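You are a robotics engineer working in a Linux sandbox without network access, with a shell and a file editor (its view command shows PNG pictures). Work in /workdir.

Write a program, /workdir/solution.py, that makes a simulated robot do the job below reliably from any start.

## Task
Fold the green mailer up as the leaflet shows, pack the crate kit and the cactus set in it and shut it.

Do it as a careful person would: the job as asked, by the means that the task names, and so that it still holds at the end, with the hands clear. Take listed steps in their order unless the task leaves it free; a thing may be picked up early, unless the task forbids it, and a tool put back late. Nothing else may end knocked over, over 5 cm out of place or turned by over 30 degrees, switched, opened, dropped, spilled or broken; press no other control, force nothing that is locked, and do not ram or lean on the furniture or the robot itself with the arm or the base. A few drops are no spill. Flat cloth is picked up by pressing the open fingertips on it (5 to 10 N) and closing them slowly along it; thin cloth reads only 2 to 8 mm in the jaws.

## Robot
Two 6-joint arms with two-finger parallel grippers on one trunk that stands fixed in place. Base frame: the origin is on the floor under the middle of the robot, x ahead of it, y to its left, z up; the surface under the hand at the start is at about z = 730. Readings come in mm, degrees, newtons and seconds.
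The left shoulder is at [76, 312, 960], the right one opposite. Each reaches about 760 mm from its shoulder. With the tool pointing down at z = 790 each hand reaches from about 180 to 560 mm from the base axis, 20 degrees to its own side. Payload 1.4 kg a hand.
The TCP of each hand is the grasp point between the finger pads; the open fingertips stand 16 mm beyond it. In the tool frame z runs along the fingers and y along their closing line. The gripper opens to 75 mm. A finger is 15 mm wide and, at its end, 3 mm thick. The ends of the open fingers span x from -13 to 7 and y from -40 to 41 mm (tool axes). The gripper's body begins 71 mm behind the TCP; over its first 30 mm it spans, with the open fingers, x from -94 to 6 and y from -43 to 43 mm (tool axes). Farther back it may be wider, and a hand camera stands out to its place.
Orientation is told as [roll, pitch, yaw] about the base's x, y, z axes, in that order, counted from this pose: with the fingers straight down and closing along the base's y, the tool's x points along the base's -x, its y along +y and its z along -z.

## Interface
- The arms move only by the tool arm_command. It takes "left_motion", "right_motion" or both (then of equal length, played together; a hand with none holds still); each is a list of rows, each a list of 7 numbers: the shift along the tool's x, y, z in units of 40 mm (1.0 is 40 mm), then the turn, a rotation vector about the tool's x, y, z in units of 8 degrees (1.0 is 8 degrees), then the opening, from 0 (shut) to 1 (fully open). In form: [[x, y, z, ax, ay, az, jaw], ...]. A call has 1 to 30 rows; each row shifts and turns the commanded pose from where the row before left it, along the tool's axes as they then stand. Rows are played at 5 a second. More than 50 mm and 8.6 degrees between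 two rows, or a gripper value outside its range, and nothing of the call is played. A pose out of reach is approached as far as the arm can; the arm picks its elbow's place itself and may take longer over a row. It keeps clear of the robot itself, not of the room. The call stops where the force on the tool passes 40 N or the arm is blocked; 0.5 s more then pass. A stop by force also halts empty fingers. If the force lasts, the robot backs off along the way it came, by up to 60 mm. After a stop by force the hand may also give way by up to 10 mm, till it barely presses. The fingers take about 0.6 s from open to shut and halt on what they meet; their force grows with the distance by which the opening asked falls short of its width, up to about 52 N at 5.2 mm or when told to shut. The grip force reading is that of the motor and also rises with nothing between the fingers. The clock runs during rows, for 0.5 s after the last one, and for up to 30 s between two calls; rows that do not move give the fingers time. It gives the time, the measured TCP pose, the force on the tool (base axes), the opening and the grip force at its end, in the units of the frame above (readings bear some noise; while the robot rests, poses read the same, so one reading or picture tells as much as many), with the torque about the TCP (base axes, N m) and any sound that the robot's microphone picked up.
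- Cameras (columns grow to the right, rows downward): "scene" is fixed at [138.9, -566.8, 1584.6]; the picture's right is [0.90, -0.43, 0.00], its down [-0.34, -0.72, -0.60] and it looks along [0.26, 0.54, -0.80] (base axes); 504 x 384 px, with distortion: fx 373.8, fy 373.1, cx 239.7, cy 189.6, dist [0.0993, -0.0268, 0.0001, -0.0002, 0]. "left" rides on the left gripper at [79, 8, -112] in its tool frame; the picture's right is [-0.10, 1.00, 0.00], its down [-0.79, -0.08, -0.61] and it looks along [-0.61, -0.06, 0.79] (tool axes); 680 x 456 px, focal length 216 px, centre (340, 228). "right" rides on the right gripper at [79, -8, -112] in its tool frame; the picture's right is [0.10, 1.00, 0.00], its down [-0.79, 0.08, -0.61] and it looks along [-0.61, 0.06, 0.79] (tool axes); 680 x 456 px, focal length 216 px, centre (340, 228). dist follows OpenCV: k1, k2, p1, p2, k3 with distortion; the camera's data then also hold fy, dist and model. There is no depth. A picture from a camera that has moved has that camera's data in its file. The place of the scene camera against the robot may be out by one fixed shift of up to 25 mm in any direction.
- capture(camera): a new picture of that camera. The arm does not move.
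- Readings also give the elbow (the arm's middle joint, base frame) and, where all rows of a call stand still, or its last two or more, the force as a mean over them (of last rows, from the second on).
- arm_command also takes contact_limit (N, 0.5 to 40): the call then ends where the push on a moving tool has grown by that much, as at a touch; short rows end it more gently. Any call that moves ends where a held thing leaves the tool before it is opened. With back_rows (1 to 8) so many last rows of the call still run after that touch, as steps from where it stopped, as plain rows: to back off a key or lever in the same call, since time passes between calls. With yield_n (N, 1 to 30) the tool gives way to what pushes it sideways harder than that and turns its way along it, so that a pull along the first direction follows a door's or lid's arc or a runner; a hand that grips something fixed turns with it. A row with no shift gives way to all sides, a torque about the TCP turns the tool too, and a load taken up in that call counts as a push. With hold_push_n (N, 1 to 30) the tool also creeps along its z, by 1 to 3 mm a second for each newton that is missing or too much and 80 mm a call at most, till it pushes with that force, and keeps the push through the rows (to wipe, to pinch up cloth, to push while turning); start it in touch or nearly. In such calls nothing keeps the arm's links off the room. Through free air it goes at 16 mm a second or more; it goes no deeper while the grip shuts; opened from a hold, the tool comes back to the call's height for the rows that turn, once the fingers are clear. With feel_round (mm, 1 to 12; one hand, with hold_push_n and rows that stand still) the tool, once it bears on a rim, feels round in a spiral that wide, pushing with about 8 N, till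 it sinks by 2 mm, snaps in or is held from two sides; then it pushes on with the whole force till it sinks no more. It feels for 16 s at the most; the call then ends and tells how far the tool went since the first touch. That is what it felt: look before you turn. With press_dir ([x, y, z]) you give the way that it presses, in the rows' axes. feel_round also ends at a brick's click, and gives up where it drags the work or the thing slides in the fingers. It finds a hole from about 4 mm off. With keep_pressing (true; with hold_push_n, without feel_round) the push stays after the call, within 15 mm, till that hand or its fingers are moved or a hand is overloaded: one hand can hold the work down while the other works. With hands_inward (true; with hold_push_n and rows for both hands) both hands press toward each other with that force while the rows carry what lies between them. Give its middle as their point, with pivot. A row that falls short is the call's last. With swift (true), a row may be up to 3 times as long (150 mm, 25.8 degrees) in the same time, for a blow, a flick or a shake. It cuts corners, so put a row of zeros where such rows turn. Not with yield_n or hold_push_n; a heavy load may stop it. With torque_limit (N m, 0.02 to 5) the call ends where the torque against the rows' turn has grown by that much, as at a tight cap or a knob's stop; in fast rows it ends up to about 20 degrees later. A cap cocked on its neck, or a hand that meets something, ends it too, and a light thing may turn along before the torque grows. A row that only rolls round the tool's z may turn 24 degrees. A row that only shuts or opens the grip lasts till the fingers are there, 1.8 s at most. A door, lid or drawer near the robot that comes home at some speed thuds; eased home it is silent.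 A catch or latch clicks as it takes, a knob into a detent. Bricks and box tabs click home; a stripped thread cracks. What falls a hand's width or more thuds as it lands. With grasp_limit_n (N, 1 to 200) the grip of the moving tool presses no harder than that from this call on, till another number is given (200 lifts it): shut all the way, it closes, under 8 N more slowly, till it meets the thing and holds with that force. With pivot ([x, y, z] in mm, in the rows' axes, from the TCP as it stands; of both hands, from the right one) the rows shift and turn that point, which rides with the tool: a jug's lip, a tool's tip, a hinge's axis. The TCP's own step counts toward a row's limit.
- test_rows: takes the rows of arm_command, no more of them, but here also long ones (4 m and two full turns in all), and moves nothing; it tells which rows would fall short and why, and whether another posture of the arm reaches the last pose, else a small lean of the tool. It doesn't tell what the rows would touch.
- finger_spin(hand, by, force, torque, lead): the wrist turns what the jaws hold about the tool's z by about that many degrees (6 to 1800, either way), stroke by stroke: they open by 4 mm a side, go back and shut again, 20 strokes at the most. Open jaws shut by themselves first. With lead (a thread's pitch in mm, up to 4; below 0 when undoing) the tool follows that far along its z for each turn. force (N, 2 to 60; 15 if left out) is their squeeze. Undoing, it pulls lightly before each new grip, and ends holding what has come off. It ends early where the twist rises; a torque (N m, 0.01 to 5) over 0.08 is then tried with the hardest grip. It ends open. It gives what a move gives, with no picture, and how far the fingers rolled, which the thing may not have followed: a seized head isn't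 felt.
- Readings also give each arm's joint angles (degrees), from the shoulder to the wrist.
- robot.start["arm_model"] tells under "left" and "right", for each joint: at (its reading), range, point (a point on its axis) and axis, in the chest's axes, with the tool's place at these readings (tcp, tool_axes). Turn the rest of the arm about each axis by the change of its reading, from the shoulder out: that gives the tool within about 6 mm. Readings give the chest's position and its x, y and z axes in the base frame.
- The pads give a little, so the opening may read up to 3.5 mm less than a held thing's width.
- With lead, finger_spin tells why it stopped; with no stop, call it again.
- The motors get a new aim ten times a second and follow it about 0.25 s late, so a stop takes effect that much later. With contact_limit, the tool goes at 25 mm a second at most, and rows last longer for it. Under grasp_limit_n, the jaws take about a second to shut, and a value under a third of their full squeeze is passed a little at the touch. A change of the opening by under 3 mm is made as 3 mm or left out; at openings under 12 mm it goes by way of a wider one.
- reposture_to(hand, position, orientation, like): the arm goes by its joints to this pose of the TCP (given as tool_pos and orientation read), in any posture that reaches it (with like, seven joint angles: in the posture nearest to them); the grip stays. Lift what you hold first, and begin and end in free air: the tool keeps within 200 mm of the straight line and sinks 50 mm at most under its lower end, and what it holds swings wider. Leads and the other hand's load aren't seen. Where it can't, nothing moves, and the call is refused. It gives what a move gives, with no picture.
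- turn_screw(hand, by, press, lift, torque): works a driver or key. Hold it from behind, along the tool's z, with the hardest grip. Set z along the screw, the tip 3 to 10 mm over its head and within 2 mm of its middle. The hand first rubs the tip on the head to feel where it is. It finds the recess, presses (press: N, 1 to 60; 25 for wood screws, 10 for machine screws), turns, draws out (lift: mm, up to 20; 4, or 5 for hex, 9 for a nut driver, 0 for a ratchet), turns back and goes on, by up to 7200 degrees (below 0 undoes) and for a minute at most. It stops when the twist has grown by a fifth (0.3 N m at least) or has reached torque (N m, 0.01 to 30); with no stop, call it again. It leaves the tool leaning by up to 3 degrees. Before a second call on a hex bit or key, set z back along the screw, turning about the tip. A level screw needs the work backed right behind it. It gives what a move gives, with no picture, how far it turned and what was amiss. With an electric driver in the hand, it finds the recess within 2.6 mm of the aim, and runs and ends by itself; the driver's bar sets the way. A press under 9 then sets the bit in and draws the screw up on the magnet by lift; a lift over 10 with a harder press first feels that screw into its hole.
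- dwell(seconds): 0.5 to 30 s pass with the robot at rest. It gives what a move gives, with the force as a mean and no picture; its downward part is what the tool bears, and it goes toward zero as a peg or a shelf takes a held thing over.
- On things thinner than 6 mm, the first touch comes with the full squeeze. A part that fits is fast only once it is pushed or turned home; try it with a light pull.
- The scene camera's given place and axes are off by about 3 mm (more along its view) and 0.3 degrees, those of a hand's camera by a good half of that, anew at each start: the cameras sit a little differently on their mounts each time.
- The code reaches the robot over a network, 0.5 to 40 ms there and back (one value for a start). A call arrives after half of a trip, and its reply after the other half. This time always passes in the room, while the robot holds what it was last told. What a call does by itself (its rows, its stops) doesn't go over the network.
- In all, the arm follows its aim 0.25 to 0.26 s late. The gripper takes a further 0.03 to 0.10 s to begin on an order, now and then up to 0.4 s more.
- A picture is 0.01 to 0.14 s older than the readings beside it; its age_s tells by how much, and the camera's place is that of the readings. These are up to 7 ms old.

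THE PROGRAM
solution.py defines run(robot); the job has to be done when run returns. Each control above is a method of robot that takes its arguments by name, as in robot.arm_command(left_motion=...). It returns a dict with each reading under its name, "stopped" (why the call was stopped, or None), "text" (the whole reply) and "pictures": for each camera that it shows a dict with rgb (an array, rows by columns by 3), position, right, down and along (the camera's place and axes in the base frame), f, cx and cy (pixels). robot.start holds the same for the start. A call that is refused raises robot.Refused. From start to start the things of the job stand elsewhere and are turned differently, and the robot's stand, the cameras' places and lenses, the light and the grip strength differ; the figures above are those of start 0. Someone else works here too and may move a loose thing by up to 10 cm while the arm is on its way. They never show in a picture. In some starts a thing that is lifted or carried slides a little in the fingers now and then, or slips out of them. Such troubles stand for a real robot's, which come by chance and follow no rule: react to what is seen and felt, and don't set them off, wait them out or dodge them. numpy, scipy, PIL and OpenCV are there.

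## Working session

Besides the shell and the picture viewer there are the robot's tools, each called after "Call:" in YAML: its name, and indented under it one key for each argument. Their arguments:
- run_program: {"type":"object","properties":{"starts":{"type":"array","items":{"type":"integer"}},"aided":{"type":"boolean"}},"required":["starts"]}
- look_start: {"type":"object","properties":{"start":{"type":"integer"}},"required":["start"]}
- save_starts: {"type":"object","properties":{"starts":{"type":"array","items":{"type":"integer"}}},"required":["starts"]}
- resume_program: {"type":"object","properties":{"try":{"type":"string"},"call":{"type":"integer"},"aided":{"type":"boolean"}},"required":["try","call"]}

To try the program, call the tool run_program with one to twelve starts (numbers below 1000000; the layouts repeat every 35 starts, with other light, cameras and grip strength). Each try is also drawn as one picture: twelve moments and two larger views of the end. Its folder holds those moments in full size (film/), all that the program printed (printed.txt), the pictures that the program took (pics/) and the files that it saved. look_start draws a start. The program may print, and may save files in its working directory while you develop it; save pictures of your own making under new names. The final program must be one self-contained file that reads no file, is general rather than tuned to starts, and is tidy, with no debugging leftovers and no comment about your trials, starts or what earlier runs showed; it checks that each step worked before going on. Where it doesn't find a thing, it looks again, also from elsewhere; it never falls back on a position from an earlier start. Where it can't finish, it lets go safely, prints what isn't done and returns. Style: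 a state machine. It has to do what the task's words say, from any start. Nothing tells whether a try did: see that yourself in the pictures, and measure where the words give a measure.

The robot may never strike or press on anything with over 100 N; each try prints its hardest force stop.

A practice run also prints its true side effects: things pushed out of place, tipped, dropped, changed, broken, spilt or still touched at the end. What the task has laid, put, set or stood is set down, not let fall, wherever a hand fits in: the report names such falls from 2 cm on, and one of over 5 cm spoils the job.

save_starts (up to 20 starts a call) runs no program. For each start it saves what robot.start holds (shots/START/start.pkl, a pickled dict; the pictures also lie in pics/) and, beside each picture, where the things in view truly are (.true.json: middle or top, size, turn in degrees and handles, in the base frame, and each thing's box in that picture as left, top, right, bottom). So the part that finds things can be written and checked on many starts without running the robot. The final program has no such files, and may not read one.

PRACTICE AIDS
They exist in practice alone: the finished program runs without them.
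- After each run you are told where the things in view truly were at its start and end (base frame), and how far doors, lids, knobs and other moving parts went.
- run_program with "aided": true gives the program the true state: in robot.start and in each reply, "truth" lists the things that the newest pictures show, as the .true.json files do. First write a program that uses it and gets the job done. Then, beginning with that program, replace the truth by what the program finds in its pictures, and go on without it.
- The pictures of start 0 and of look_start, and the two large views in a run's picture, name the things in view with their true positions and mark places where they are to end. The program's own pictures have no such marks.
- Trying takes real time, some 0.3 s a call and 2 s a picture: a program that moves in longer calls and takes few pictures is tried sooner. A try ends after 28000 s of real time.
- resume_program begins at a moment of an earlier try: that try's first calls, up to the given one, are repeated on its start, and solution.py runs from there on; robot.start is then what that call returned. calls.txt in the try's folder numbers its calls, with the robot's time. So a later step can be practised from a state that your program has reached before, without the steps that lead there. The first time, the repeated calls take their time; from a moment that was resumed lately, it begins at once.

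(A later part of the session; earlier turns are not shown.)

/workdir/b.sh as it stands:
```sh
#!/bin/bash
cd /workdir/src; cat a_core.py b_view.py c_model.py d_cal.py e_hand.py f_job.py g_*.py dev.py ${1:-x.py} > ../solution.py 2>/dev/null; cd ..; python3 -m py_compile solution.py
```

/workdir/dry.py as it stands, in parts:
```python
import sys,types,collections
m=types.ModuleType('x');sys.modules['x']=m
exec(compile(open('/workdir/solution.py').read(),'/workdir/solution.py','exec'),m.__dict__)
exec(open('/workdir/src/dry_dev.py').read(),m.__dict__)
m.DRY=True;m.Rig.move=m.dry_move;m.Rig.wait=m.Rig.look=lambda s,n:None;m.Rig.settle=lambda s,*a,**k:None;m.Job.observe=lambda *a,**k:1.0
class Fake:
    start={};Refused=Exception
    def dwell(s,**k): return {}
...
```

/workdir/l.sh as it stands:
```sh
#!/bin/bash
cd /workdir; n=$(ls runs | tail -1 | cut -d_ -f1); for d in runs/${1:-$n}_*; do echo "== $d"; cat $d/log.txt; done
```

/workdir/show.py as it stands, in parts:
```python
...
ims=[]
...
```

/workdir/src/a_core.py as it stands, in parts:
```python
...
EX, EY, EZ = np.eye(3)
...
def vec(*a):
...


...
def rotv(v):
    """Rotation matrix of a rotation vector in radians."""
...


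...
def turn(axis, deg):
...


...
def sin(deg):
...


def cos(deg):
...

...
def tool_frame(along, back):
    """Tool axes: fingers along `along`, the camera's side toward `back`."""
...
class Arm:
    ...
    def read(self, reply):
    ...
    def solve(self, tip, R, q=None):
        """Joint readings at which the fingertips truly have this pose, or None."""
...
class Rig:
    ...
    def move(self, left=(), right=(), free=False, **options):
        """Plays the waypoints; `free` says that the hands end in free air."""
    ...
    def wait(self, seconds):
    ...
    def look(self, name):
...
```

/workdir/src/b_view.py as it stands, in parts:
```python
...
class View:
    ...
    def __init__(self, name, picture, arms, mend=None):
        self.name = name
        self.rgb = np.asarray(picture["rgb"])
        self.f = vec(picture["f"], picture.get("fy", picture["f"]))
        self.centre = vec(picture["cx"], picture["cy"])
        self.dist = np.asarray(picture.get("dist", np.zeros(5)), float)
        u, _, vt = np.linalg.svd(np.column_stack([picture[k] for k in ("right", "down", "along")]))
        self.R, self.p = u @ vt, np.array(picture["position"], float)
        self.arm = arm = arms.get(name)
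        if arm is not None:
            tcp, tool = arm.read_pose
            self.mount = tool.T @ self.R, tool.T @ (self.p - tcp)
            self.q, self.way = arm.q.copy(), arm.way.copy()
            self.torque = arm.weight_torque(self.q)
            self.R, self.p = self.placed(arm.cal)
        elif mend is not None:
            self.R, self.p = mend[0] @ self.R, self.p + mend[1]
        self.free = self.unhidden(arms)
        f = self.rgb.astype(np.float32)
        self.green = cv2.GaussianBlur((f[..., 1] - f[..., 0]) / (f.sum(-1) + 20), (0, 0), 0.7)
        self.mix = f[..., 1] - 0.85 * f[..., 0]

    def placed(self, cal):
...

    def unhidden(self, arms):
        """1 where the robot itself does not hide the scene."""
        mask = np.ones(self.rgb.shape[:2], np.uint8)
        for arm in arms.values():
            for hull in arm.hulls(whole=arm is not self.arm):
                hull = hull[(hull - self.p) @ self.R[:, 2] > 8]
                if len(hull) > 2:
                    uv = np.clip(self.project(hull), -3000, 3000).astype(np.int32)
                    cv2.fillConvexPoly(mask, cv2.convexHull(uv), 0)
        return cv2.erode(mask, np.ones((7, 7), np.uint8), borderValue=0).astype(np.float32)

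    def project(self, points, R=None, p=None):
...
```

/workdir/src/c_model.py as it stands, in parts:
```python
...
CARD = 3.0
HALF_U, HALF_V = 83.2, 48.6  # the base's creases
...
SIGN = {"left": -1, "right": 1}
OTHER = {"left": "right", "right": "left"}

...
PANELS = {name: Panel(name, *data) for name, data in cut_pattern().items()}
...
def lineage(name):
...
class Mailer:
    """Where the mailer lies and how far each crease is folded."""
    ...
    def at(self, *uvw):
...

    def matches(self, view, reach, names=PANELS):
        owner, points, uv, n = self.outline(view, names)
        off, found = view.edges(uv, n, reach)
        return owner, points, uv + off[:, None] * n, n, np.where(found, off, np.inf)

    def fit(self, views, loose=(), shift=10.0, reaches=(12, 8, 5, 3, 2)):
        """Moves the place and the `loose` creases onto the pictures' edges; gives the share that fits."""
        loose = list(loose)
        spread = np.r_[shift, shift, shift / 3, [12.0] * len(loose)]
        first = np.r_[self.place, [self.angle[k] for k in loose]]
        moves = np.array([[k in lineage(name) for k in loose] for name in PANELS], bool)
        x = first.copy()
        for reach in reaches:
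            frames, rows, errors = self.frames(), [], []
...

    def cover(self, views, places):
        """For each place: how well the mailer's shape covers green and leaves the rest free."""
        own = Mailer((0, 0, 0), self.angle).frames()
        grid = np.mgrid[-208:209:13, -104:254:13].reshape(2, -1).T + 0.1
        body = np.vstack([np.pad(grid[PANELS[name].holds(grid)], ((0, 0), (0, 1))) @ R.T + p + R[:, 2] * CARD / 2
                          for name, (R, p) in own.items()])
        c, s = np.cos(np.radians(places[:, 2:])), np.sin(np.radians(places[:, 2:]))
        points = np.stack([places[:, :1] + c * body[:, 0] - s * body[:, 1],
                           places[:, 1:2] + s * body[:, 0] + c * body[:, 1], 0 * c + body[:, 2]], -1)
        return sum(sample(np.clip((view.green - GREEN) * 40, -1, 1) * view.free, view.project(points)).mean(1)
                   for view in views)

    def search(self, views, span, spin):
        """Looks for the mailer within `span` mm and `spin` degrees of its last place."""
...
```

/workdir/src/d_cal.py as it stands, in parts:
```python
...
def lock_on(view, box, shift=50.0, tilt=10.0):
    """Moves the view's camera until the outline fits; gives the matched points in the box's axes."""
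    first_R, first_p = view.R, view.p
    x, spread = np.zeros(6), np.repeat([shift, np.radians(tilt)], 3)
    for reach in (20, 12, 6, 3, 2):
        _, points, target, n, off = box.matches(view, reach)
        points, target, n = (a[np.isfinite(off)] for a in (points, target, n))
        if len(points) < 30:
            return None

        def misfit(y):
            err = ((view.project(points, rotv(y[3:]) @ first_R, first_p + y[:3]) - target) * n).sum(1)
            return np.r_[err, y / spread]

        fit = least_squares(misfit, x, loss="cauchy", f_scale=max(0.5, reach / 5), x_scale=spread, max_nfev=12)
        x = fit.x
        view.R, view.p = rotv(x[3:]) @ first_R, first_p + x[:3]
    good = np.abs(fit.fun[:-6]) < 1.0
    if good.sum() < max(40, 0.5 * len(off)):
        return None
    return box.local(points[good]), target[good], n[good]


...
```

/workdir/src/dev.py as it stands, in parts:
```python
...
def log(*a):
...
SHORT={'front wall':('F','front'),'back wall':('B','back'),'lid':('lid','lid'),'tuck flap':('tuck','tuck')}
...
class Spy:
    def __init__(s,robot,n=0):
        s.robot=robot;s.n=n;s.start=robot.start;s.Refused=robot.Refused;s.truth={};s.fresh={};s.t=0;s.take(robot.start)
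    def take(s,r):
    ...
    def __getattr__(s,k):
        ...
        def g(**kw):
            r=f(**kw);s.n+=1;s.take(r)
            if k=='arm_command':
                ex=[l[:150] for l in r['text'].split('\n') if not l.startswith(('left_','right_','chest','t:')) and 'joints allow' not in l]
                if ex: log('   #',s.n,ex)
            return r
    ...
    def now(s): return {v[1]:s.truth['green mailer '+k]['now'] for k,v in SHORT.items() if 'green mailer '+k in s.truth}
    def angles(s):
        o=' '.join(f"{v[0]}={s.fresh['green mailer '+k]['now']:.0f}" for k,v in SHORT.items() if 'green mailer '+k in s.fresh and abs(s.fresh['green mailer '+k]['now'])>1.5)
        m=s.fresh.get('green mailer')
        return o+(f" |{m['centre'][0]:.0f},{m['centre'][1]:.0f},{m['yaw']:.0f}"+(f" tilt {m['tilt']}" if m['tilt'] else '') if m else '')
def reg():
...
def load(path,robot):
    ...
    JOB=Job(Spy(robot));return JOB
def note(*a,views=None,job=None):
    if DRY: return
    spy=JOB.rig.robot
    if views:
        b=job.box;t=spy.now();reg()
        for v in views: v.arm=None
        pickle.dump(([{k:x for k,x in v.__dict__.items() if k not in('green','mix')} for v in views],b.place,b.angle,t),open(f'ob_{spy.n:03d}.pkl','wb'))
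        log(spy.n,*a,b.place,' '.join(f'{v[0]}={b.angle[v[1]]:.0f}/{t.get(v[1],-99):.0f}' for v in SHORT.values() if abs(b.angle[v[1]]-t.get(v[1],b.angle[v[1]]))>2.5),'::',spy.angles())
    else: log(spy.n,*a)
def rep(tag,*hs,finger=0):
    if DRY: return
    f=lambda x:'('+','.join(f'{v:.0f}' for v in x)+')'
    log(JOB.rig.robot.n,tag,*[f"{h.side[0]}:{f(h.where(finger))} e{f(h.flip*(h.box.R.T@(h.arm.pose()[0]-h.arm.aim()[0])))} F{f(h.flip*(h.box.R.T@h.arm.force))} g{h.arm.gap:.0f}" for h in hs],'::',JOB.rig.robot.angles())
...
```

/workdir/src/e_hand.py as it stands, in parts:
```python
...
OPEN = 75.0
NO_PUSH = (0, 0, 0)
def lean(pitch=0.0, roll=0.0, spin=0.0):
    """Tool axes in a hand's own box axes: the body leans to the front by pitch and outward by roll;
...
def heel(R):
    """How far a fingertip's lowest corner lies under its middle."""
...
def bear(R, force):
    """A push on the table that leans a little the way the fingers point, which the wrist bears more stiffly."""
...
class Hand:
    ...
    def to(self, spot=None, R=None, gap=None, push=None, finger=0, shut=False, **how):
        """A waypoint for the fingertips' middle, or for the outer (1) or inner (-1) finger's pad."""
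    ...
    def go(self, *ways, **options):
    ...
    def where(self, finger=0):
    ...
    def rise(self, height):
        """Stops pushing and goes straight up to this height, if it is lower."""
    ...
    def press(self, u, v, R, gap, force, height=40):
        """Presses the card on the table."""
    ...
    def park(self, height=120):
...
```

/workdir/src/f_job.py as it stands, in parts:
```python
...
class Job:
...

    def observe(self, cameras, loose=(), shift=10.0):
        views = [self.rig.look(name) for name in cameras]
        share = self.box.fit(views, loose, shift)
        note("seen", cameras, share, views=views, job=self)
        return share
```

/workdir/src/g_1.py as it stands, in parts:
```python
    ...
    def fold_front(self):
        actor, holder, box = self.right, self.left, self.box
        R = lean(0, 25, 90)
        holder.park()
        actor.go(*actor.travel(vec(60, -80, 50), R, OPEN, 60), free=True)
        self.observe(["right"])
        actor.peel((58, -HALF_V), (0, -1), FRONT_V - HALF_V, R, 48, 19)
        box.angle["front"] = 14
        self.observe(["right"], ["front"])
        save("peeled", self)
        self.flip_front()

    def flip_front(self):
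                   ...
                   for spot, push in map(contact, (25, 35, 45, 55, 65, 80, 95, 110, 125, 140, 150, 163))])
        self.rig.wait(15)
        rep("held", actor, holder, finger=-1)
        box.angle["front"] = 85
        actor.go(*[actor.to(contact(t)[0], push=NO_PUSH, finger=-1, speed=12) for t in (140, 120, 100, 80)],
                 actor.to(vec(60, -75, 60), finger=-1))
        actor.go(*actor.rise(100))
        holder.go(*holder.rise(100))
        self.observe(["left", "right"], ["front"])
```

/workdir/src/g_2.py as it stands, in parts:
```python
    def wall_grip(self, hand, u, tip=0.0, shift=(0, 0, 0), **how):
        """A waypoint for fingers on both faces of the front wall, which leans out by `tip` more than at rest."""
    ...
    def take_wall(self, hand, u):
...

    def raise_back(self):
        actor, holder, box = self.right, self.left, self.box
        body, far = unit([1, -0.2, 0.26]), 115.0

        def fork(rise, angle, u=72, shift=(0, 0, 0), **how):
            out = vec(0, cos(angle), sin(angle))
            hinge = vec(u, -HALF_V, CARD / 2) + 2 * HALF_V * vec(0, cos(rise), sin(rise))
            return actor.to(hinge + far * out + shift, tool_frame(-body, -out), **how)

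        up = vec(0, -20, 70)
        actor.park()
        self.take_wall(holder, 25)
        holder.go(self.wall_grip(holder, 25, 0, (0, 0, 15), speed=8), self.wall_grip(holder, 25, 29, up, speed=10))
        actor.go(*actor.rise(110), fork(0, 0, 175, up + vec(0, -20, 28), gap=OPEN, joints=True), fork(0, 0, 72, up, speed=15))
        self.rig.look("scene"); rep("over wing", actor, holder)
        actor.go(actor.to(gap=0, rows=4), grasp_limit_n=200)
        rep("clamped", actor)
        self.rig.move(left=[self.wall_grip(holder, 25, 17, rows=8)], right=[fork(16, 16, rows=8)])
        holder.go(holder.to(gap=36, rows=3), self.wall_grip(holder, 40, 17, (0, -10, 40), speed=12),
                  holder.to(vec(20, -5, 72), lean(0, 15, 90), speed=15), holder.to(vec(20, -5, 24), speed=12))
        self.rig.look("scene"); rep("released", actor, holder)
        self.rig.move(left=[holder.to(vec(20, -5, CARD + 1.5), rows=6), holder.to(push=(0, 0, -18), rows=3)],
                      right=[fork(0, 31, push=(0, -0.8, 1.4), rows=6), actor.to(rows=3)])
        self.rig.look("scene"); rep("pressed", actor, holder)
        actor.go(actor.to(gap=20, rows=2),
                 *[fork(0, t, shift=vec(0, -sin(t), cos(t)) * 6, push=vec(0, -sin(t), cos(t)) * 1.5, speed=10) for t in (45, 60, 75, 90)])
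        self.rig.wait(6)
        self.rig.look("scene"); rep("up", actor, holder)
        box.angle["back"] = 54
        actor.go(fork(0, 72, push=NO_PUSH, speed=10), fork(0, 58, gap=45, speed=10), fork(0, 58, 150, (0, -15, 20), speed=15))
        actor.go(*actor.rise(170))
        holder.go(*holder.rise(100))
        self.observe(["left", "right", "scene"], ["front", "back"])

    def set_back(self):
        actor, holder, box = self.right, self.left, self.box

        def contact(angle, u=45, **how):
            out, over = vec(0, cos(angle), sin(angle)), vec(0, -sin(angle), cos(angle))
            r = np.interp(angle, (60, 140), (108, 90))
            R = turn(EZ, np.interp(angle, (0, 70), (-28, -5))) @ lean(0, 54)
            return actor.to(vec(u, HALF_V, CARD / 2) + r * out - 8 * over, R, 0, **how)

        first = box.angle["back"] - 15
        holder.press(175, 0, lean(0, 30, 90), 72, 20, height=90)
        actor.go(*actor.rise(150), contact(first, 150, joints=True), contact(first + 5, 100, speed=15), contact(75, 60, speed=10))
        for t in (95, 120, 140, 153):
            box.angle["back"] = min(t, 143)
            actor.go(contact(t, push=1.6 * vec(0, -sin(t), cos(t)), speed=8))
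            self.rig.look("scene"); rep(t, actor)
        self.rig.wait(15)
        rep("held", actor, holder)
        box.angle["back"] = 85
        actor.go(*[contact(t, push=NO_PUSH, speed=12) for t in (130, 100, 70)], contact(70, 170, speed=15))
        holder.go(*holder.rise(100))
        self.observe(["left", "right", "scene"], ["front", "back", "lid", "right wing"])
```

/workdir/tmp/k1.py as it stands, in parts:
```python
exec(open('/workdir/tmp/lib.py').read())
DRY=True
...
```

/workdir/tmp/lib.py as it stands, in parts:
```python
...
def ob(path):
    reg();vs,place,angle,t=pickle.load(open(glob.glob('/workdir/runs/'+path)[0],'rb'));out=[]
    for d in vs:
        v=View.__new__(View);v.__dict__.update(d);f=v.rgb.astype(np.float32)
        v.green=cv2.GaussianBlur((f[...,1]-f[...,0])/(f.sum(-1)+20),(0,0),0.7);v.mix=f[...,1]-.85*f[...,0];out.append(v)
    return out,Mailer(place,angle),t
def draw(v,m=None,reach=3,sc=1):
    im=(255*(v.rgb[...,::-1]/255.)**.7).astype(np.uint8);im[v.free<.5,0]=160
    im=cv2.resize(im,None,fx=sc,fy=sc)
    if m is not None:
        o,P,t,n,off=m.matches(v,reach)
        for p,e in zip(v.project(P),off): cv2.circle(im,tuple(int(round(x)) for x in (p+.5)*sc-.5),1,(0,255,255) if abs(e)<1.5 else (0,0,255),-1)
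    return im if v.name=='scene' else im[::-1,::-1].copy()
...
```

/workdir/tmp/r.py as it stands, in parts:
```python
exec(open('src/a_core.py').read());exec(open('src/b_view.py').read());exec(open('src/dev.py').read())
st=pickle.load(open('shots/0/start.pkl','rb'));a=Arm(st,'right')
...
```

View /workdir/tmp/a.png

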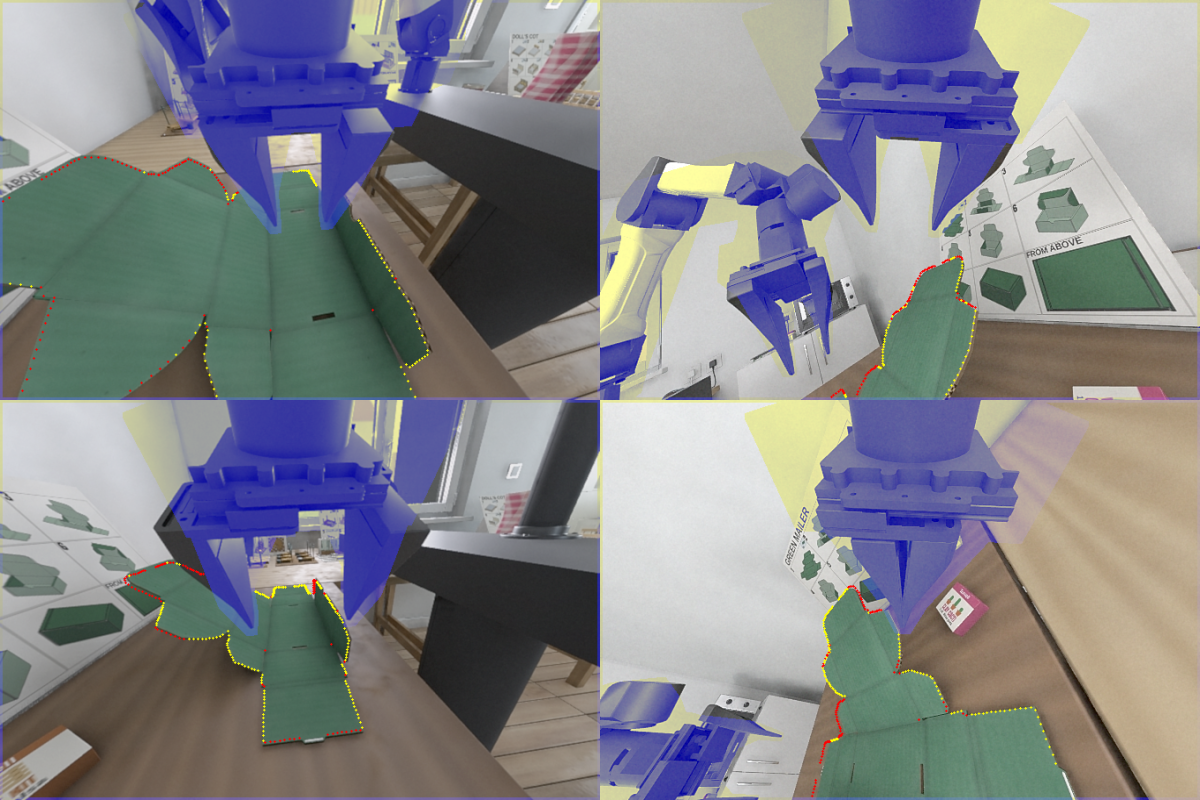

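```bash
cd /workdir && python3 - <<'E'
s=open('src/c_model.py').read()
i=s.index('    def fit(self, views');k=s.index('    def cover(')
s=s[:i]+'''    def fit(self, views, loose=(), shift=10.0, names=PANELS, reaches=(12, 8, 5, 3, 2)):
        """Moves the place, the `loose` creases and, slightly, the cameras until the outline lies on the
        pictures' edges; gives the share of the outline that fits."""
        loose, own = list(loose), 3 + len(loose)
        spread = np.r_[shift, shift, shift / 3, [12.0] * len(loose), np.tile([1.2] * 3 + [0.5] * 3, len(views))]
        first = np.r_[self.place, [self.angle[k] for k in loose], np.zeros(6 * len(views))]
        moves = np.array([[k in lineage(name) for k in loose] for name in PANELS], bool)
        x = np.r_[first[:own], np.ravel([view.nudge for view in views])]
        for reach in reaches:
            frames, rows, errors = self.frames(), [], []
            for number, view in enumerate(views):
                owner, points, off, n = self.matches(view, reach, names)
                pulls = [EX, EY, np.cross(EZ, points - self.at(0, 0, 0)) * np.radians(1)]
                for i, k in enumerate(loose):
                    (R, p), panel = frames[k], PANELS[k]
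                    pulls.append(np.cross(R @ panel.axis, points - R @ panel.hinge - p)
                                 * np.radians(1) * moves[owner, i, None])
                pulls += [-EX, -EY, -EZ] + [np.cross(a, view.p - points) * np.radians(1) for a in (EX, EY, EZ)]
                uv, jac = view.project(points), np.zeros((len(n), len(x)))
                jac[:, np.r_[:own, own + 6 * number + np.arange(6)]] = np.column_stack(
                    [((view.project(points + d) - uv) * n).sum(1) for d in pulls])
                rows.append(jac)
                errors.append(off)
            off = np.concatenate(errors)
            jac, err, step = np.vstack(rows)[np.isfinite(off)], off[np.isfinite(off)], np.zeros(len(x))
            for _ in range(6):
                weight = 0.2 / (1 + ((err - jac @ step) / max(0.7, reach / 4)) ** 2)
                normal = jac.T @ (jac * weight[:, None]) + np.diag(spread ** -2.0)
                step = np.linalg.solve(normal, jac.T @ (err * weight) + (first - x) / spread ** 2)
            x = x + step
            self.place = x[:3].copy()
            self.angle.update(zip(loose, x[3:]))
            for view, nudge in zip(views, x[own:].reshape(-1, 6)):
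                view.mend(nudge)
        return (np.abs(err - jac @ step) < 1.5).sum() / max(len(off), 40)

    def scan(self, views, name, low, high):
        """Tries one crease's angles; keeps the best and gives how many rim points speak for it."""
        names = [k for k in PANELS if name in lineage(k)]
        angles, scores = np.arange(low, high + 0.1, 2.0 if len(names) > 2 else 3.0), []
        for angle in angles:
            self.angle[name] = angle
            off = np.concatenate([self.matches(view, 4, names)[2] for view in views])
            scores.append((1.4 * np.exp(-off ** 2 / 8) - 0.4).sum())
        self.angle[name] = angles[np.argmax(scores)]
        return max(scores)

    def track(self, views, ranges, shift):
        """Finds the place and the creases that lie somewhere in their ranges; gives the share that fits."""
        steady = [k for k in PANELS if not set(lineage(k)) & set(ranges)]
        self.fit(views, (), shift, steady)
        for name, span in ranges.items():
            self.scan(views, name, *span)
        loose = [k for k in PANELS if k in ranges or self.angle[k] > 5 and k in ("front", "back")]
        return self.fit(views, loose, shift, reaches=(6, 4, 3, 2))

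'''+s[k:]
s=s.replace("return owner, points, uv + off[:, None] * n, n, np.where(found, off, np.inf)","return owner, points, np.where(found, off, np.inf), n")
s=s.replace("    def matches(self, view, reach, names=PANELS):\n","    def matches(self, view, reach, names=PANELS):\n        \"\"\"Rim points with their panel, the pixels from there to the green's edge, and the way to it.\"\"\"\n")
open('src/c_model.py','w').write(s)
s=open('src/d_cal.py').read()
s=s.replace("""        _, points, target, n, off = box.matches(view, reach)
        points, target, n = (a[np.isfinite(off)] for a in (points, target, n))
""","""        _, points, off, n = box.matches(view, reach)
        found = np.isfinite(off)
        points, n = points[found], n[found]
        target = view.project(points) + off[found, None] * n
""")
open('src/d_cal.py','w').write(s)
s=open('src/b_view.py').read()
s=s.replace("        self.free = self.unhidden(arms)\n","        self.nudge = np.zeros(6)\n        self.free = self.unhidden(arms)\n")
s=s.replace("    def unhidden(",'''    def mend(self, nudge):
        """Shifts (mm) and turns (degrees) the camera by `nudge` from where it was placed."""
        step, self.nudge = nudge - self.nudge, nudge
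        self.R, self.p = rotv(np.radians(step[3:])) @ self.R, self.p + step[:3]

    def unhidden(''')
open('src/b_view.py','w').write(s)
s=open('src/f_job.py').read()
i=s.index('    def observe')
s=s[:i]+'''    def observe(self, cameras, ranges=(), shift=10.0):
        """Takes pictures and finds the mailer's place and the creases named in `ranges`."""
        views, box, ranges = [self.rig.look(name) for name in cameras], self.box, dict(ranges)
        before = dict(box.angle), box.place
        note("before", views=views, job=self, quiet=True)
        share = box.track(views, ranges, shift)
        if share < 0.6:
            box.angle, box.place = before
            for view in views:
                view.mend(np.zeros(6))
            box.search(views, 100, 24)
            share = box.track(views, ranges, 10)
        note("seen", "".join(c[0] for c in cameras), share, job=self)
        return share
'''
open('src/f_job.py','w').write(s)
s=open('src/dev.py').read()
i=s.index('def note(');k=s.index('def rep(')
s=s[:i]+'''def note(*a,views=None,job=None,quiet=False):
    if DRY: return
    spy=JOB.rig.robot;t=spy.now()
    if views:
        b=job.box;reg()
        pickle.dump(([{k:x for k,x in v.__dict__.items() if k not in('green','mix','arm')} for v in views],b.place,b.angle,t),open(f'ob_{spy.n:03d}.pkl','wb'))
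    if quiet: return
    if job:
        b=job.box;fr=[v for k,v in SHORT.items() if 'green mailer '+k in spy.fresh]
        log(spy.n,*a,b.place,' '.join(f'{v[0]}={b.angle[v[1]]:.0f}/{t[v[1]]:.0f}' for v in fr if abs(b.angle[v[1]]-t[v[1]])>2.5),'::',spy.angles())
    else: log(spy.n,*a)
'''+s[k:]
s=s.replace("if 'green mailer '+k in s.fresh and abs(s.fresh['green mailer '+k]['now'])>1.5)","if 'green mailer '+k in s.fresh and abs(s.fresh['green mailer '+k]['now']-s.told.get(k,0))>1.5)\n        s.told.update({k:s.fresh['green mailer '+k]['now'] for k,v in SHORT.items() if v[0]+'=' in o})")
s=s.replace("s.truth={};s.fresh={}","s.truth={};s.told={};s.fresh={}")
s=s.replace("            r=f(**kw);s.n+=1;s.take(r)","            old=s.fresh;r=f(**kw);s.n+=1;s.take(r)\n            if k=='capture' and s.last=='capture': s.fresh={**old,**s.fresh}\n            s.last=k").replace("s.told={};","s.told={};s.last='';")
open('src/dev.py','w').write(s)
s=open('tmp/lib.py').read()
s=s.replace("v.__dict__.update(d);","v.nudge=np.zeros(6);v.__dict__.update(d);").replace("o,P,t,n,off=m.matches","o,P,off,n=m.matches")
open('tmp/lib.py','w').write(s)
s=open('src/g_1.py').read()
s=s.replace('["right"], ["front"])','["right"], {"front": (0, 40)})').replace('["left", "right"], ["front"])','["left", "right"], {"front": (30, 100)})')
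open('src/g_1.py','w').write(s)
s=open('src/g_2.py').read()
s=s.replace('"scene"], ["front", "back"])','"scene"], {"back": (0, 80)})').replace('"scene"], ["front", "back", "lid", "right wing"])','"scene"], {"back": (30, 100), "right wing": (-10, 40)})')
open('src/g_2.py','w').write(s)
E
./b.sh; cat > tmp/o1.py <<'E'
exec(open('/workdir/tmp/lib.py').read())
for p in ('037_start0/ob_098.pkl','037_start0/ob_114.pkl'):
  for sel in ([0,1,2],[0],[1],[2]):
    vs,m,t=ob(p);vs=[vs[k] for k in sel];m.place=vec(385,9,-93);m.angle.update(front=85,back=60,lid=0);t0=time.time()
    m.search(vs,100,24);p0=m.place;s=m.track(vs,{'back':(0,100),'right wing':(-10,40)},10);print(sel,round(s,2),p0,m.place,np.array([m.angle[k] for k in ('front','back','right wing')]),t['back'],vs[0].nudge,round(time.time()-t0,1))
E
python3 tmp/o1.py
```

```text
[0, 1, 2] 0.14 [ 455.8   41.5 -123.2] [ 438.3   44.9 -119.8] [85.  31.4 27.1] 37.4 [-0.1 -0.1 -0.  -0.1  0.  -0.1] 1.7
[0] 0.11 [420.8 -21.8 -65.7] [419.4 -19.7 -67.9] [ 85.   61.8 -11.5] 37.4 [ 0.  -0.  -0.  -0.1 -0.   0. ] 0.5
[1] 0.11 [ 495.8   53.2 -123.2] [ 511.5   46.9 -117.6] [88.4 85.8 -1. ] 37.4 [ 0. -0.  0. -0.  0. -0.] 0.6
[2] 0.29 [ 422.5   33.2 -123.2] [ 419.5   29.5 -123.6] [ 85.   67.4 -10. ] 37.4 [ 0.   0.   0.   0.1 -0.1 -0. ] 0.6
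[0, 1, 2] 0.84 [375.8 -13.5 -98.2] [365.9  -5.1 -88.7] [86.1 36.1 10.4] 36.7 [ 0.1  0.9  0.2  0.1 -0.   0.4] 1.5
[0] 0.76 [365.8   1.5 -89.9] [363.6  -6.2 -89.1] [ 86.2  36.1 -10. ] 36.7 [0.  0.  0.1 0.  0.  0. ] 0.6
[1] 0.13 [ 459.2   29.8 -123.2] [ 462.    34.5 -117. ] [76.6 27.8 29. ] 36.7 [-0.1 -0.1 -0.2 -0.1  0.1  0. ] 0.6
[2] 0.95 [375.8  -1.8 -86.6] [366.4  -4.  -88.5] [ 72.4  36.5 -10. ] 36.7 [ 0.   0.  -0.   0.   0.  -0.1] 0.6
```

```bash
cd /workdir && python3 - <<'E'
s=open('src/c_model.py').read()
s+='''
    def locate(self, views, ranges, shift):
        """Tracks the mailer, searching ever wider while the outline does not fit; gives the share that fits."""
        guesses = [{name: angle} for name in list(ranges)[:1] for angle in np.linspace(*ranges[name], 6)] or [{}]
        best = (-1.0, None)
        for span, guess in [(0, {})] + [(span, guess) for span in (40, 110) for guess in guesses]:
            trial = Mailer(self.place, {**self.angle, **guess})
            for view in views:
                view.mend(np.zeros(6))
            if span:
                trial.search(views, span, span / 4)
            share = trial.track(views, ranges, 10 if span else shift)
            if share > best[0] + 0.02:
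                best = share, trial
            if share > SURE:
                break
        if best[0] > LIKELY:
            self.place, self.angle = best[1].place, best[1].angle
        return best[0]
'''
s=s.replace('OTHER = {','SURE, LIKELY = 0.68, 0.5  # shares of the outline that fit a picture\nOTHER = {')
open('src/c_model.py','w').write(s)
s=open('src/f_job.py').read()
i=s.index('        views, box, ranges =')
s=s[:i]+'''        views = [self.rig.look(name) for name in cameras]
        note("before", views=views, job=self, quiet=True)
        share = self.box.locate(views, dict(ranges), shift)
        note("seen", "".join(c[0] for c in cameras), share, job=self)
        return share
'''
open('src/f_job.py','w').write(s)
s=open('tmp/o1.py').read()
s=s.replace("m.search(vs,100,24);p0=m.place;s=m.track(","p0=0;s=m.locate(")
open('tmp/o1.py','w').write(s)
s=open('src/g_2.py').read()
i=s.index('    def raise_back');k=s.index('    def set_back')
s=s[:i]+'''    def raise_back(self):
        actor, holder, box = self.right, self.left, self.box

        def fork(rise, angle, u=72, shift=(0, 0, 0), **how):
            out, share = vec(0, cos(angle), sin(angle)), angle / 90
            hinge = vec(u, -HALF_V, CARD / 2) + 2 * HALF_V * vec(0, cos(rise), sin(rise))
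            return actor.to(hinge + 115 * out + shift, tool_frame(-vec(1, -0.2 + 0.1 * share, 0.12 + 0.22 * share), -out), **how)

        up, R = vec(0, -15, 70), lean(28)
        actor.park()
        self.take_wall(holder, 25)
        holder.go(self.wall_grip(holder, 25, 0, (0, 0, 15), speed=8), self.wall_grip(holder, 25, 29, up, speed=10))
        actor.go(*actor.rise(110), fork(0, 0, 175, up + vec(0, -20, 14), gap=OPEN, joints=True), fork(0, 0, 72, up, speed=15))
        actor.go(actor.to(gap=0, rows=4), grasp_limit_n=200)
        rep("clamped", actor)
        self.rig.move(left=[self.wall_grip(holder, 25, 17, rows=8)], right=[fork(16, 16, rows=8)])
        holder.go(holder.to(gap=36, rows=3), self.wall_grip(holder, 40, 17, (0, -10, 45), speed=12),
                  holder.to(vec(20, -25, 80), R, OPEN, speed=15), holder.to(vec(20, 0, 24), speed=12))
        self.rig.look("scene"); rep("released", actor, holder)
        self.rig.move(left=[holder.to(vec(20, 0, CARD + heel(R)), rows=6), holder.to(push=bear(R, 18), rows=3)],
                      right=[fork(0, 31, push=(0, -0.8, 1.4), rows=6), actor.to(rows=3)])
        self.rig.look("scene"); rep("pressed", actor, holder)
        for t in (45, 60, 75, 98):
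            box.angle["back"] = min(t, 90)
            over = vec(0, -sin(t), cos(t))
            actor.go(fork(0, t, shift=5 * over, gap=20, push=1.5 * over, speed=10))
        self.rig.wait(6)
        self.rig.look("scene"); rep("up", actor, holder)
        box.angle["back"] = 50
        actor.go(fork(0, 72, push=NO_PUSH, speed=10), fork(0, 55, gap=45, speed=10), fork(0, 55, 160, (0, -15, 20), speed=15))
        holder.go(*holder.rise(100))
        self.observe(["left", "right", "scene"], {"back": (0, 80), "right wing": (-10, 40)})

'''+s[k:]
s=s.replace("first = box.angle[\"back\"] - 15","first = box.angle[\"back\"] - 14")
s=s.replace("actor.go(*actor.rise(150), contact(first, 150, joints=True), contact(first + 5, 100, speed=15), contact(75, 60, speed=10))","actor.go(contact(first, 165, joints=True), contact(first, 100, speed=15), contact(first + 18, 70, speed=10), contact(80, 55, speed=10))")
open('src/g_2.py','w').write(s)
E
./b.sh; python3 tmp/o1.py; python3 dry.py
```

```text
[0, 1, 2] 0.81 0 [364.8  -3.9 -89.2] [108.4  37.2  11.5] 37.4 [ 0.3  0.  -0.1  0.3  0.  -0. ] 0.8
[0] 0.72 0 [365.7  -4.8 -89.1] [108.4  37.4  12.7] 37.4 [ 0.2  0.  -0.1  0.2 -0.1 -0. ] 0.3
[1] 0.79 0 [370.2   1.3 -89.3] [85.  36.6 25.7] 37.4 [ 0.2  0.1  0.4  0.6 -0.1 -0.3] 0.3
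[2] 0.82 0 [375.   -2.2 -90.3] [ 85.   41.5 -10. ] 37.4 [ 0.1  0.   0.   0.2 -0.2 -0.2] 0.2
[0, 1, 2] 0.84 0 [365.9  -5.1 -88.7] [86.1 36.1 10.4] 36.7 [ 0.1  0.9  0.2  0.1 -0.   0.4] 0.9
[0] 0.76 0 [363.5  -6.2 -89.1] [ 86.2  36.1 -10. ] 36.7 [ 0.   0.   0.1  0.   0.  -0. ] 1.2
[1] 0.97 0 [367.3  -3.6 -88.9] [85.  36.3 10.1] 36.7 [ 0.2  0.   1.   0.8 -0.1 -0.2] 0.3
[2] 0.95 0 [367.6  -3.4 -88.5] [ 72.2  36.6 -10. ] 36.7 [ 0.   0.  -0.   0.1 -0.  -0.1] 0.3
  tight ['right wing/R21 -4'] ['raise_back:actor.go(fork(0, t, shift=5 * over, gap=']
  tight ['right wing/R12 -3'] ['raise_back:actor.go(fork(0, t, shift=5 * over, gap=']
  tight ['right wing/R15 -4'] ['raise_back:actor.go(fork(0, t, shift=5 * over, gap=']
  tight ['right wing/R12 -5'] ['raise_back:actor.go(fork(0, t, shift=5 * over, gap=']
  tight ['right wing/R12 -2'] ['raise_back:actor.go(fork(0, 72, push=NO_PUSH, speed']
  tight ['right wing/R15 -4'] ['set_back:actor.go(contact(first, 165, joints=True']
  tight ['right wing/R24 -0'] ['set_back:actor.go(contact(t, push=1.6 * vec(0, -s']
  tight ['right wing/R12 1'] ['set_back:actor.go(contact(t, push=1.6 * vec(0, -s']
  tight ['right wing/R25 -8'] ['set_back:actor.go(*[contact(t, push=NO_PUSH, spee']
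dry ok
```

```bash
cd /workdir && cat > tmp/o2.py <<'E'
exec(open('/workdir/tmp/lib.py').read())
vs,m,t=ob('037_start0/ob_098.pkl');vs=vs[:1];m.angle.update(front=85,back=37.4,lid=0);m.angle['right wing']=12;m.fit(vs);print(m.place)
for k in range(5):
    o,P,off,n=m.matches(vs[0],6,['front','left front ear','right front ear']);print(round(m.angle['front'],1),o,off.round(0))
    m.fit(vs,['front'],reaches=(6,))
    if k==1: break
E
python3 tmp/o2.py
```

```text
[364.8  -4.4 -89.1]
85 [1 1 1 1 1 1 1 1 1 1 1 1 1 1 1 1 1 1 1 5 5 5 5 5 5 5 5 5 5 5 5 5 5 5 5 5 5 5] [-0. -1. -0. -1. -0. -0. -0. -0. -0. -0. -0. -0. -0. -0. -0. -0. -1. -6. inf inf inf -2.  0.  0.  0.  0.  0.  7.  7.  6.  5.  5.  4.  3.  2.  1.  1.  1.]
85.2 [1 1 1 1 1 1 1 1 1 1 1 1 1 1 1 1 1 1 1 5 5 5 5 5 5 5 5 5 5 5 5 5 5 5 5 5 5 5] [-0. -1. -0. -1. -0. -1. -0. -1. -0. -0. -0. -1. -0. -0. -0. -0. -1. -6. inf inf inf -1.  0.  0.  0.  0.  0.  7.  7.  6.  5.  5.  4.  3.  2.  1.  1.  1.]
```

```bash
cd /workdir && python3 - <<'E'
s=open('src/c_model.py').read()
i=s.index('        self.fit(views, (), shift, steady)');k=s.index('    def cover(')
s=s[:i]+'''        for names in (steady, PANELS):
            self.fit(views, (), shift, names)
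            for name, span in ranges.items():
                self.scan(views, name, *span)
        return self.fit(views, ranges, shift, reaches=(4, 3, 2))

'''+s[k:]
open('src/c_model.py','w').write(s)
E
./b.sh; python3 tmp/o1.py | head -2
```

```text
[0, 1, 2] 0.88 0 [364.6  -4.2 -89.1] [85.  37.3 11.6] 37.4 [ 0.1  0.1  0.1  0.3  0.1 -0.1] 1.5
[0] 0.87 0 [365.3  -4.4 -89. ] [85.  37.6 12.6] 37.4 [ 0.   0.   0.1  0.2 -0.1  0. ] 2.8
```

Call:
resume_program:
  try: "030_start0"
  call: 77
  aided: true

```text
start 0: the program ran to its end; ended at 259 s after 38 calls; force stops 0; side effects: none; picture: runs/038_start0/film.png
truly, at the start (base frame, mm): green mailer middle [398.0, 28.0, 731.0], turned -102.0 degrees; crate kit middle [585.0, 206.0, 738.0], turned -118.0 degrees; green mailer inside top [402.0, 27.0, 733.0], turned -102.0 degrees; cactus set middle [526.0, -179.0, 738.0], turned -158.0 degrees; stair tread middle [271.0, -570.0, 772.0], turned -180.0 degrees; stair tread middle [368.0, -570.0, 772.0], turned -180.0 degrees; newel post middle [470.0, -542.0, 769.0], turned 180.0 degrees; glazed roof panel middle [118.0, -560.0, 738.0], turned 180.0 degrees; stair tread middle [271.0, -662.0, 772.0], turned -180.0 degrees; stair tread middle [368.0, -662.0, 772.0], turned -180.0 degrees; pole sleeve middle [520.0, -542.0, 763.0], turned 180.0 degrees; green mailer left inner wall middle [434.0, 200.0, 731.0], turned to -0.0 degrees (shut 90.0, open 0.0); tiled stair base middle [520.0, -675.0, 839.0], turned 180.0 degrees; green mailer right inner wall middle [363.0, -145.0, 731.0], turned to -0.0 degrees (shut 90.0, open 0.0); green mailer left wall top middle [428.0, 169.0, 731.0], turned to -0.0 degrees (shut 90.0, open 0.0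); green mailer right wall top middle [369.0, -114.0, 731.0], turned to -0.0 degrees (shut 90.0, open 0.0)
truly, at the end (base frame, mm): green mailer middle [368.0, -14.0, 732.0], turned -95.0 degrees; crate kit middle [585.0, 206.0, 738.0], turned -118.0 degrees; green mailer inside top [372.0, -14.0, 733.0], turned -95.0 degrees; cactus set middle [526.0, -179.0, 738.0], turned -158.0 degrees; green mailer right lid wing middle [493.0, -118.0, 792.0], turned to 4.6 degrees (shut 90.0, open 0.0); green mailer left inner wall middle [383.0, 162.0, 732.0], turned to 0.3 degrees (shut 90.0, open 0.0); green mailer left wall top middle [381.0, 131.0, 732.0], turned to -0.1 degrees (shut 90.0, open 0.0); green mailer right back ear middle [430.0, -121.0, 747.0], turned to 0.0 degrees (shut 90.0, open 0.0); green mailer left front ear middle [322.0, 91.0, 759.0], turned to -8.5 degrees (shut 90.0, open 0.0); green mailer left outer wall middle [378.0, 98.0, 732.0], turned to -0.3 degrees (shut 90.0, open 0.0); green mailer right inner wall middle [352.0, -189.0, 732.0], turned to 0.2 degrees (shut 90.0, open 0.0); green mailer left back ear middle [448.0, 80.0, 747.0], turned to -1.0 degrees (shut 90.0, open 0.0); green mailer right wall top middle [355.0, -158.0, 732.0], turned to 0.2 degrees (shut 90.0, open 0.0); green mailer right outer wall middle [358.0, -126.0, 732.0], turned to 0.3 degrees (shut 90.0, open 0.0); green mailer left lid wing middle [511.0, 67.0, 790.0], turned to -1.3 degrees (shut 90.0, open 0.0); green mailer lid middle [503.0, -26.0, 790.0], turned to -0.4 degrees (shut 90.0, open 0.0)
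truly, parts that move: green mailer left inner wall turns from 90 (shut) to 0 (open) degrees: -0 at the start, -0 to 4.4 on the way, 0.3 at the end; green mailer right inner wall turns from 90 (shut) to 0 (open) degrees: -0 at the start, -0 to 0.2 on the way, 0.2 at the end; green mailer left wall top turns from 90 (shut) to 0 (open) degrees: -0 at the start, -0.1 to 5 on the way, -0.1 at the end; green mailer right wall top turns from 90 (shut) to 0 (open) degrees: -0 at the start, -0.1 to 0.2 on the way, 0.2 at the end; green mailer right front ear turns from 90 (shut) to 0 (open) degrees: -8.1 at the start, -8.1 to -8.1 on the way, -8.1 at the end; green mailer front wall turns from 90 (shut) to 0 (open) degrees: 85.5 at the start, 56.3 to 85.5 on the way, 82.8 at the end; green mailer left front ear turns from 90 (shut) to 0 (open) degrees: -8.1 at the start, -8.6 to -8.1 on the way, -8.5 at the end; green mailer left outer wall turns from 90 (shut) to 0 (open) degrees: 0 at the start, -0.4 to 6.6 on the way, -0.3 at the end
```

```bash
cd /workdir && ./l.sh
```

```text
== runs/038_start0
80 took l:(24,-48,31) e(-1,2,0) F(0,1,-0) g2 :: F=85 Lfe=-8 Rfe=-8 |390,0,-95
83 clamped r:(74,154,71) e(-0,4,0) F(1,-0,0) g2 :: F=62 lid=-2 Rw=8 |369,2,-95 tilt 4
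86 released r:(74,162,61) e(2,7,1) F(-0,0,-1) g2 l:(22,-1,23) e(2,-1,-1) F(1,-2,1) g75 :: F=83 lid=1 Lo=2 Rw=10 |379,-8,-93 tilt 14
88 pressed r:(74,155,61) e(2,7,-0) F(-1,2,-1) g2 l:(15,2,5) e(-5,1,-1) F(-2,-3,17) g75 :: B=26 lid=4 Rw=17 |376,-18,-89 tilt 1
94 up r:(85,47,107) e(13,20,-8) F(2,6,-4) g20 l:(17,-3,4) e(-3,-4,-2) F(-1,-6,20) g75 :: B=73 lid=13 Lw=-2 Rw=14 |368,-14,-95
99 seen lrs 0.75 [366.6  -3.7 -93.1] F=86/83 Lfe=0/-8 :: B=37 lid=1 Lo=1 Rw=5 |368,-13,-95
CHECKPOINT raised call 99 t 215.00
103 95 r:(44,42,101) e(-1,-5,-1) F(-1,0,-0) g0 :: B=34 |368,-14,-95
105 120 r:(46,-1,83) e(1,-10,-5) F(0,2,-1) g0 ::  |368,-14,-95
107 140 r:(47,-24,59) e(2,-9,-6) F(1,1,1) g0 ::  |368,-14,-95
109 153 r:(48,-36,42) e(3,-8,-8) F(1,-1,0) g0 ::  |368,-14,-95
110 held r:(48,-37,41) e(3,-9,-9) F(1,1,1) g0 l:(175,-2,3) e(-0,-3,-4) F(2,1,19) g72 ::  |368,-14,-95
115 seen lrs 0.87 [367.9  -4.4 -93.3] Lfe=0/-8 Rfe=0/-8 ::  |368,-14,-95
CHECKPOINT back call 115 t 259.30
```

```bash
cd /workdir && ls runs/038_start0/film; cat > film.py <<'E'
#!/usr/bin/env python3
"""film.py RUN idx.. : film moments -> tmp/a.png"""
import sys,glob,cv2,numpy as np
run=sorted(glob.glob('/workdir/runs/'+sys.argv[1]+'*'))[-1];fs=sorted(glob.glob(run+'/film/*.png'))
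ims=[cv2.imread(fs[int(n)]) for n in sys.argv[2:]];print(ims[0].shape)
cv2.imwrite('/workdir/tmp/a.png',np.hstack([cv2.resize((255*(i/255.)**.75).astype(np.uint8),None,fx=min(1,1400/len(ims)/i.shape[1]),fy=min(1,1400/len(ims)/i.shape[1]),interpolation=cv2.INTER_AREA) for i in ims]))
E
chmod +x film.py; sed -n '90,103p' runs/038_start0/calls.txt | tr '\n' ';'
```

```text
00_165s.png
01_174s.png
02_194s.png
03_197s.png
04_209s.png
05_215s.png
06_231s.png
07_234s.png
08_235s.png
09_236s.png
10_259s.png
11_259s.png
90 199.4 s arm_command;91 200.7 s arm_command;92 202.2 s arm_command;93 208.8 s dwell;94 208.8 s capture;95 212.7 s arm_command;96 215.0 s arm_command;97 215.1 s capture;98 215.1 s capture;99 215.1 s capture;100 224.5 s arm_command;101 230.6 s arm_command;102 231.9 s arm_command;103 231.9 s capture;
```

```bash
cd /workdir && ./film.py 038 4 6
```

```text
(400, 640, 3)
```

View /workdir/tmp/a.png

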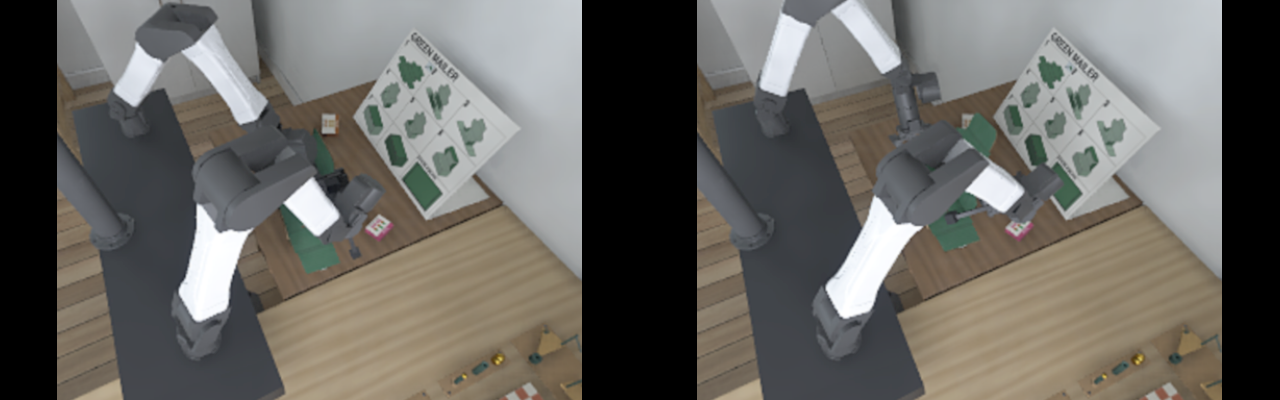

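```bash
cd /workdir && cat > src/x.py <<'E'
@guard
def run(robot):
    j=load('038_start0/ck_raised.pkl',robot)
    actor,holder,box=j.right,j.left,j.box
    def contact(angle, u=45, **how):
        out, over = vec(0, cos(angle), sin(angle)), vec(0, -sin(angle), cos(angle))
        r = np.interp(angle, (60, 140), (108, 90))
        R = turn(EZ, np.interp(angle, (0, 70), (-28, -5))) @ lean(0, 54)
        return actor.to(vec(u, HALF_V, CARD / 2) + r * out - 8 * over, R, 0, **how)
    first=23
    holder.press(175, 0, lean(0, 30, 90), 72, 20, height=90)
    for a,u,o in((first,165,dict(joints=True)),(first,100,{}),(41,70,{}),(60,60,{}),(80,55,{})):
        actor.go(contact(a,u,speed=10,**o));j.rig.look('right');rep((a,u),actor);log(actor.arm.q)
E
./b.sh
```

```text
(no output)
```

Call:
resume_program:
  try: "038_start0"
  call: 99
  aided: true

```text
start 0: the program ran to its end; ended at 230 s after 11 calls; force stops 0; side effects: mailer back is still touched; mailer left inner is still touched; picture: runs/039_start0/film.png
truly, at the start (base frame, mm): green mailer middle [398.0, 28.0, 731.0], turned -102.0 degrees; crate kit middle [585.0, 206.0, 738.0], turned -118.0 degrees; green mailer inside top [402.0, 27.0, 733.0], turned -102.0 degrees; cactus set middle [526.0, -179.0, 738.0], turned -158.0 degrees; stair tread middle [271.0, -570.0, 772.0], turned -180.0 degrees; stair tread middle [368.0, -570.0, 772.0], turned -180.0 degrees; newel post middle [470.0, -542.0, 769.0], turned 180.0 degrees; glazed roof panel middle [118.0, -560.0, 738.0], turned 180.0 degrees; stair tread middle [271.0, -662.0, 772.0], turned -180.0 degrees; stair tread middle [368.0, -662.0, 772.0], turned -180.0 degrees; pole sleeve middle [520.0, -542.0, 763.0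], turned 180.0 degrees; green mailer left inner wall middle [434.0, 200.0, 731.0], turned to -0.0 degrees (shut 90.0, open 0.0); tiled stair base middle [520.0, -675.0, 839.0], turned 180.0 degrees; green mailer right inner wall middle [363.0, -145.0, 731.0], turned to -0.0 degrees (shut 90.0, open 0.0); green mailer left wall top middle [428.0, 169.0, 731.0], turned to -0.0 degrees (shut 90.0, open 0.0); green mailer right wall top middle [369.0, -114.0, 731.0], turned to -0.0 degrees (shut 90.0, open 0.0)
truly, at the end (base frame, mm): green mailer middle [368.0, -9.0, 765.0], turned -95.0 degrees; crate kit middle [585.0, 206.0, 738.0], turned -118.0 degrees; green mailer inside top [372.0, -9.0, 766.0], turned -95.0 degrees; cactus set middle [526.0, -179.0, 738.0], turned -158.0 degrees; green mailer left inner wall middle [383.0, 162.0, 731.0], turned to 4.7 degrees (shut 90.0, open 0.0); green mailer right back ear middle [422.0, -104.0, 817.0], turned to 0.1 degrees (shut 90.0, open 0.0); green mailer right lid wing middle [460.0, -81.0, 880.0], turned to 4.8 degrees (shut 90.0, open 0.0); green mailer left wall top middle [381.0, 131.0, 732.0], turned to 4.8 degrees (shut 90.0, open 0.0); green mailer left outer wall middle [378.0, 99.0, 737.0], turned to 6.9 degrees (shut 90.0, open 0.0); green mailer left front ear middle [323.0, 99.0, 762.0], turned to -8.1 degrees (shut 90.0, open 0.0); green mailer back wall middle [431.0, -8.0, 789.0], turned to 60.9 degrees (shut 90.0, open 0.0); green mailer left back ear middle [440.0, 88.0, 759.0], turned to -3.5 degrees (shut 90.0, open 0.0); green mailer right outer wall middle [359.0, -117.0, 796.0], turned to -0.6 degrees (shut 90.0, open 0.0); green mailer lid middle [469.0, 8.0, 853.0], turned to 0.6 degrees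 (shut 90.0, open 0.0); green mailer right wall top middle [356.0, -148.0, 805.0], turned to -0.1 degrees (shut 90.0, open 0.0); green mailer right inner wall middle [353.0, -178.0, 814.0], turned to 0.0 degrees (shut 90.0, open 0.0)
truly, parts that move: green mailer left inner wall turns from 90 (shut) to 0 (open) degrees: -0 at the start, -0 to 4.7 on the way, 4.7 at the end; green mailer right inner wall turns from 90 (shut) to 0 (open) degrees: -0 at the start, -0 to 0.1 on the way, 0 at the end; green mailer left wall top turns from 90 (shut) to 0 (open) degrees: -0 at the start, -0 to 4.8 on the way, 4.8 at the end; green mailer right wall top turns from 90 (shut) to 0 (open) degrees: -0 at the start, -0.1 to -0 on the way, -0.1 at the end; green mailer right front ear turns from 90 (shut) to 0 (open) degrees: -8.1 at the start, -8.1 to -8.1 on the way, -8.1 at the end; green mailer front wall turns from 90 (shut) to 0 (open) degrees: 85.5 at the start, 56.3 to 85.5 on the way, 82.8 at the end; green mailer left front ear turns from 90 (shut) to 0 (open) degrees: -8.1 at the start, -8.1 to -8.1 on the way, -8.1 at the end; green mailer left outer wall turns from 90 (shut) to 0 (open) degrees: 0 at the start, 0 to 7.1 on the way, 6.9 at the end
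```

```bash
cd /workdir && ./l.sh; ./show.py 039 x0.5 -4
```

```text
== runs/039_start0
102 (23, 165) r:(162,153,39) e(-2,2,3) F(1,-3,0) g0 :: Lfe=-8 Rw=5 |368,-13,-95
[-5.7 51.9 97.8  7.2 39.6 33.5]
104 (23, 100) r:(101,154,39) e(-1,1,2) F(1,-1,1) g0 :: B=37 |368,-13,-95
[ 2.7 51.9 99.5 -2.5 44.1 44.7]
106 (41, 70) r:(75,143,67) e(4,7,2) F(1,1,-1) g0 :: B=39 Lo=7 Lt=2 Li=2 Rw=7 |368,-12,-95 tilt 11
[ 6.3 47.9 97.5  4.6 44.  41.9]
108 (60, 60) r:(63,116,89) e(3,7,-2) F(0,0,-1) g0 :: B=52 Rw=11 |368,-11,-95 tilt 13
[ 8.1 44.3 97.1 13.3 41.7 35.8]
110 (80, 55) r:(58,85,102) e(3,10,-0) F(0,4,-1) g0 :: B=61 Lbe=-4 Lt=5 Li=5 Rw=5 |368,-9,-95 tilt 16
[  9.8  38.8 103.8  12.8  41.2  34. ]
/workdir/runs/039_start0 4
```

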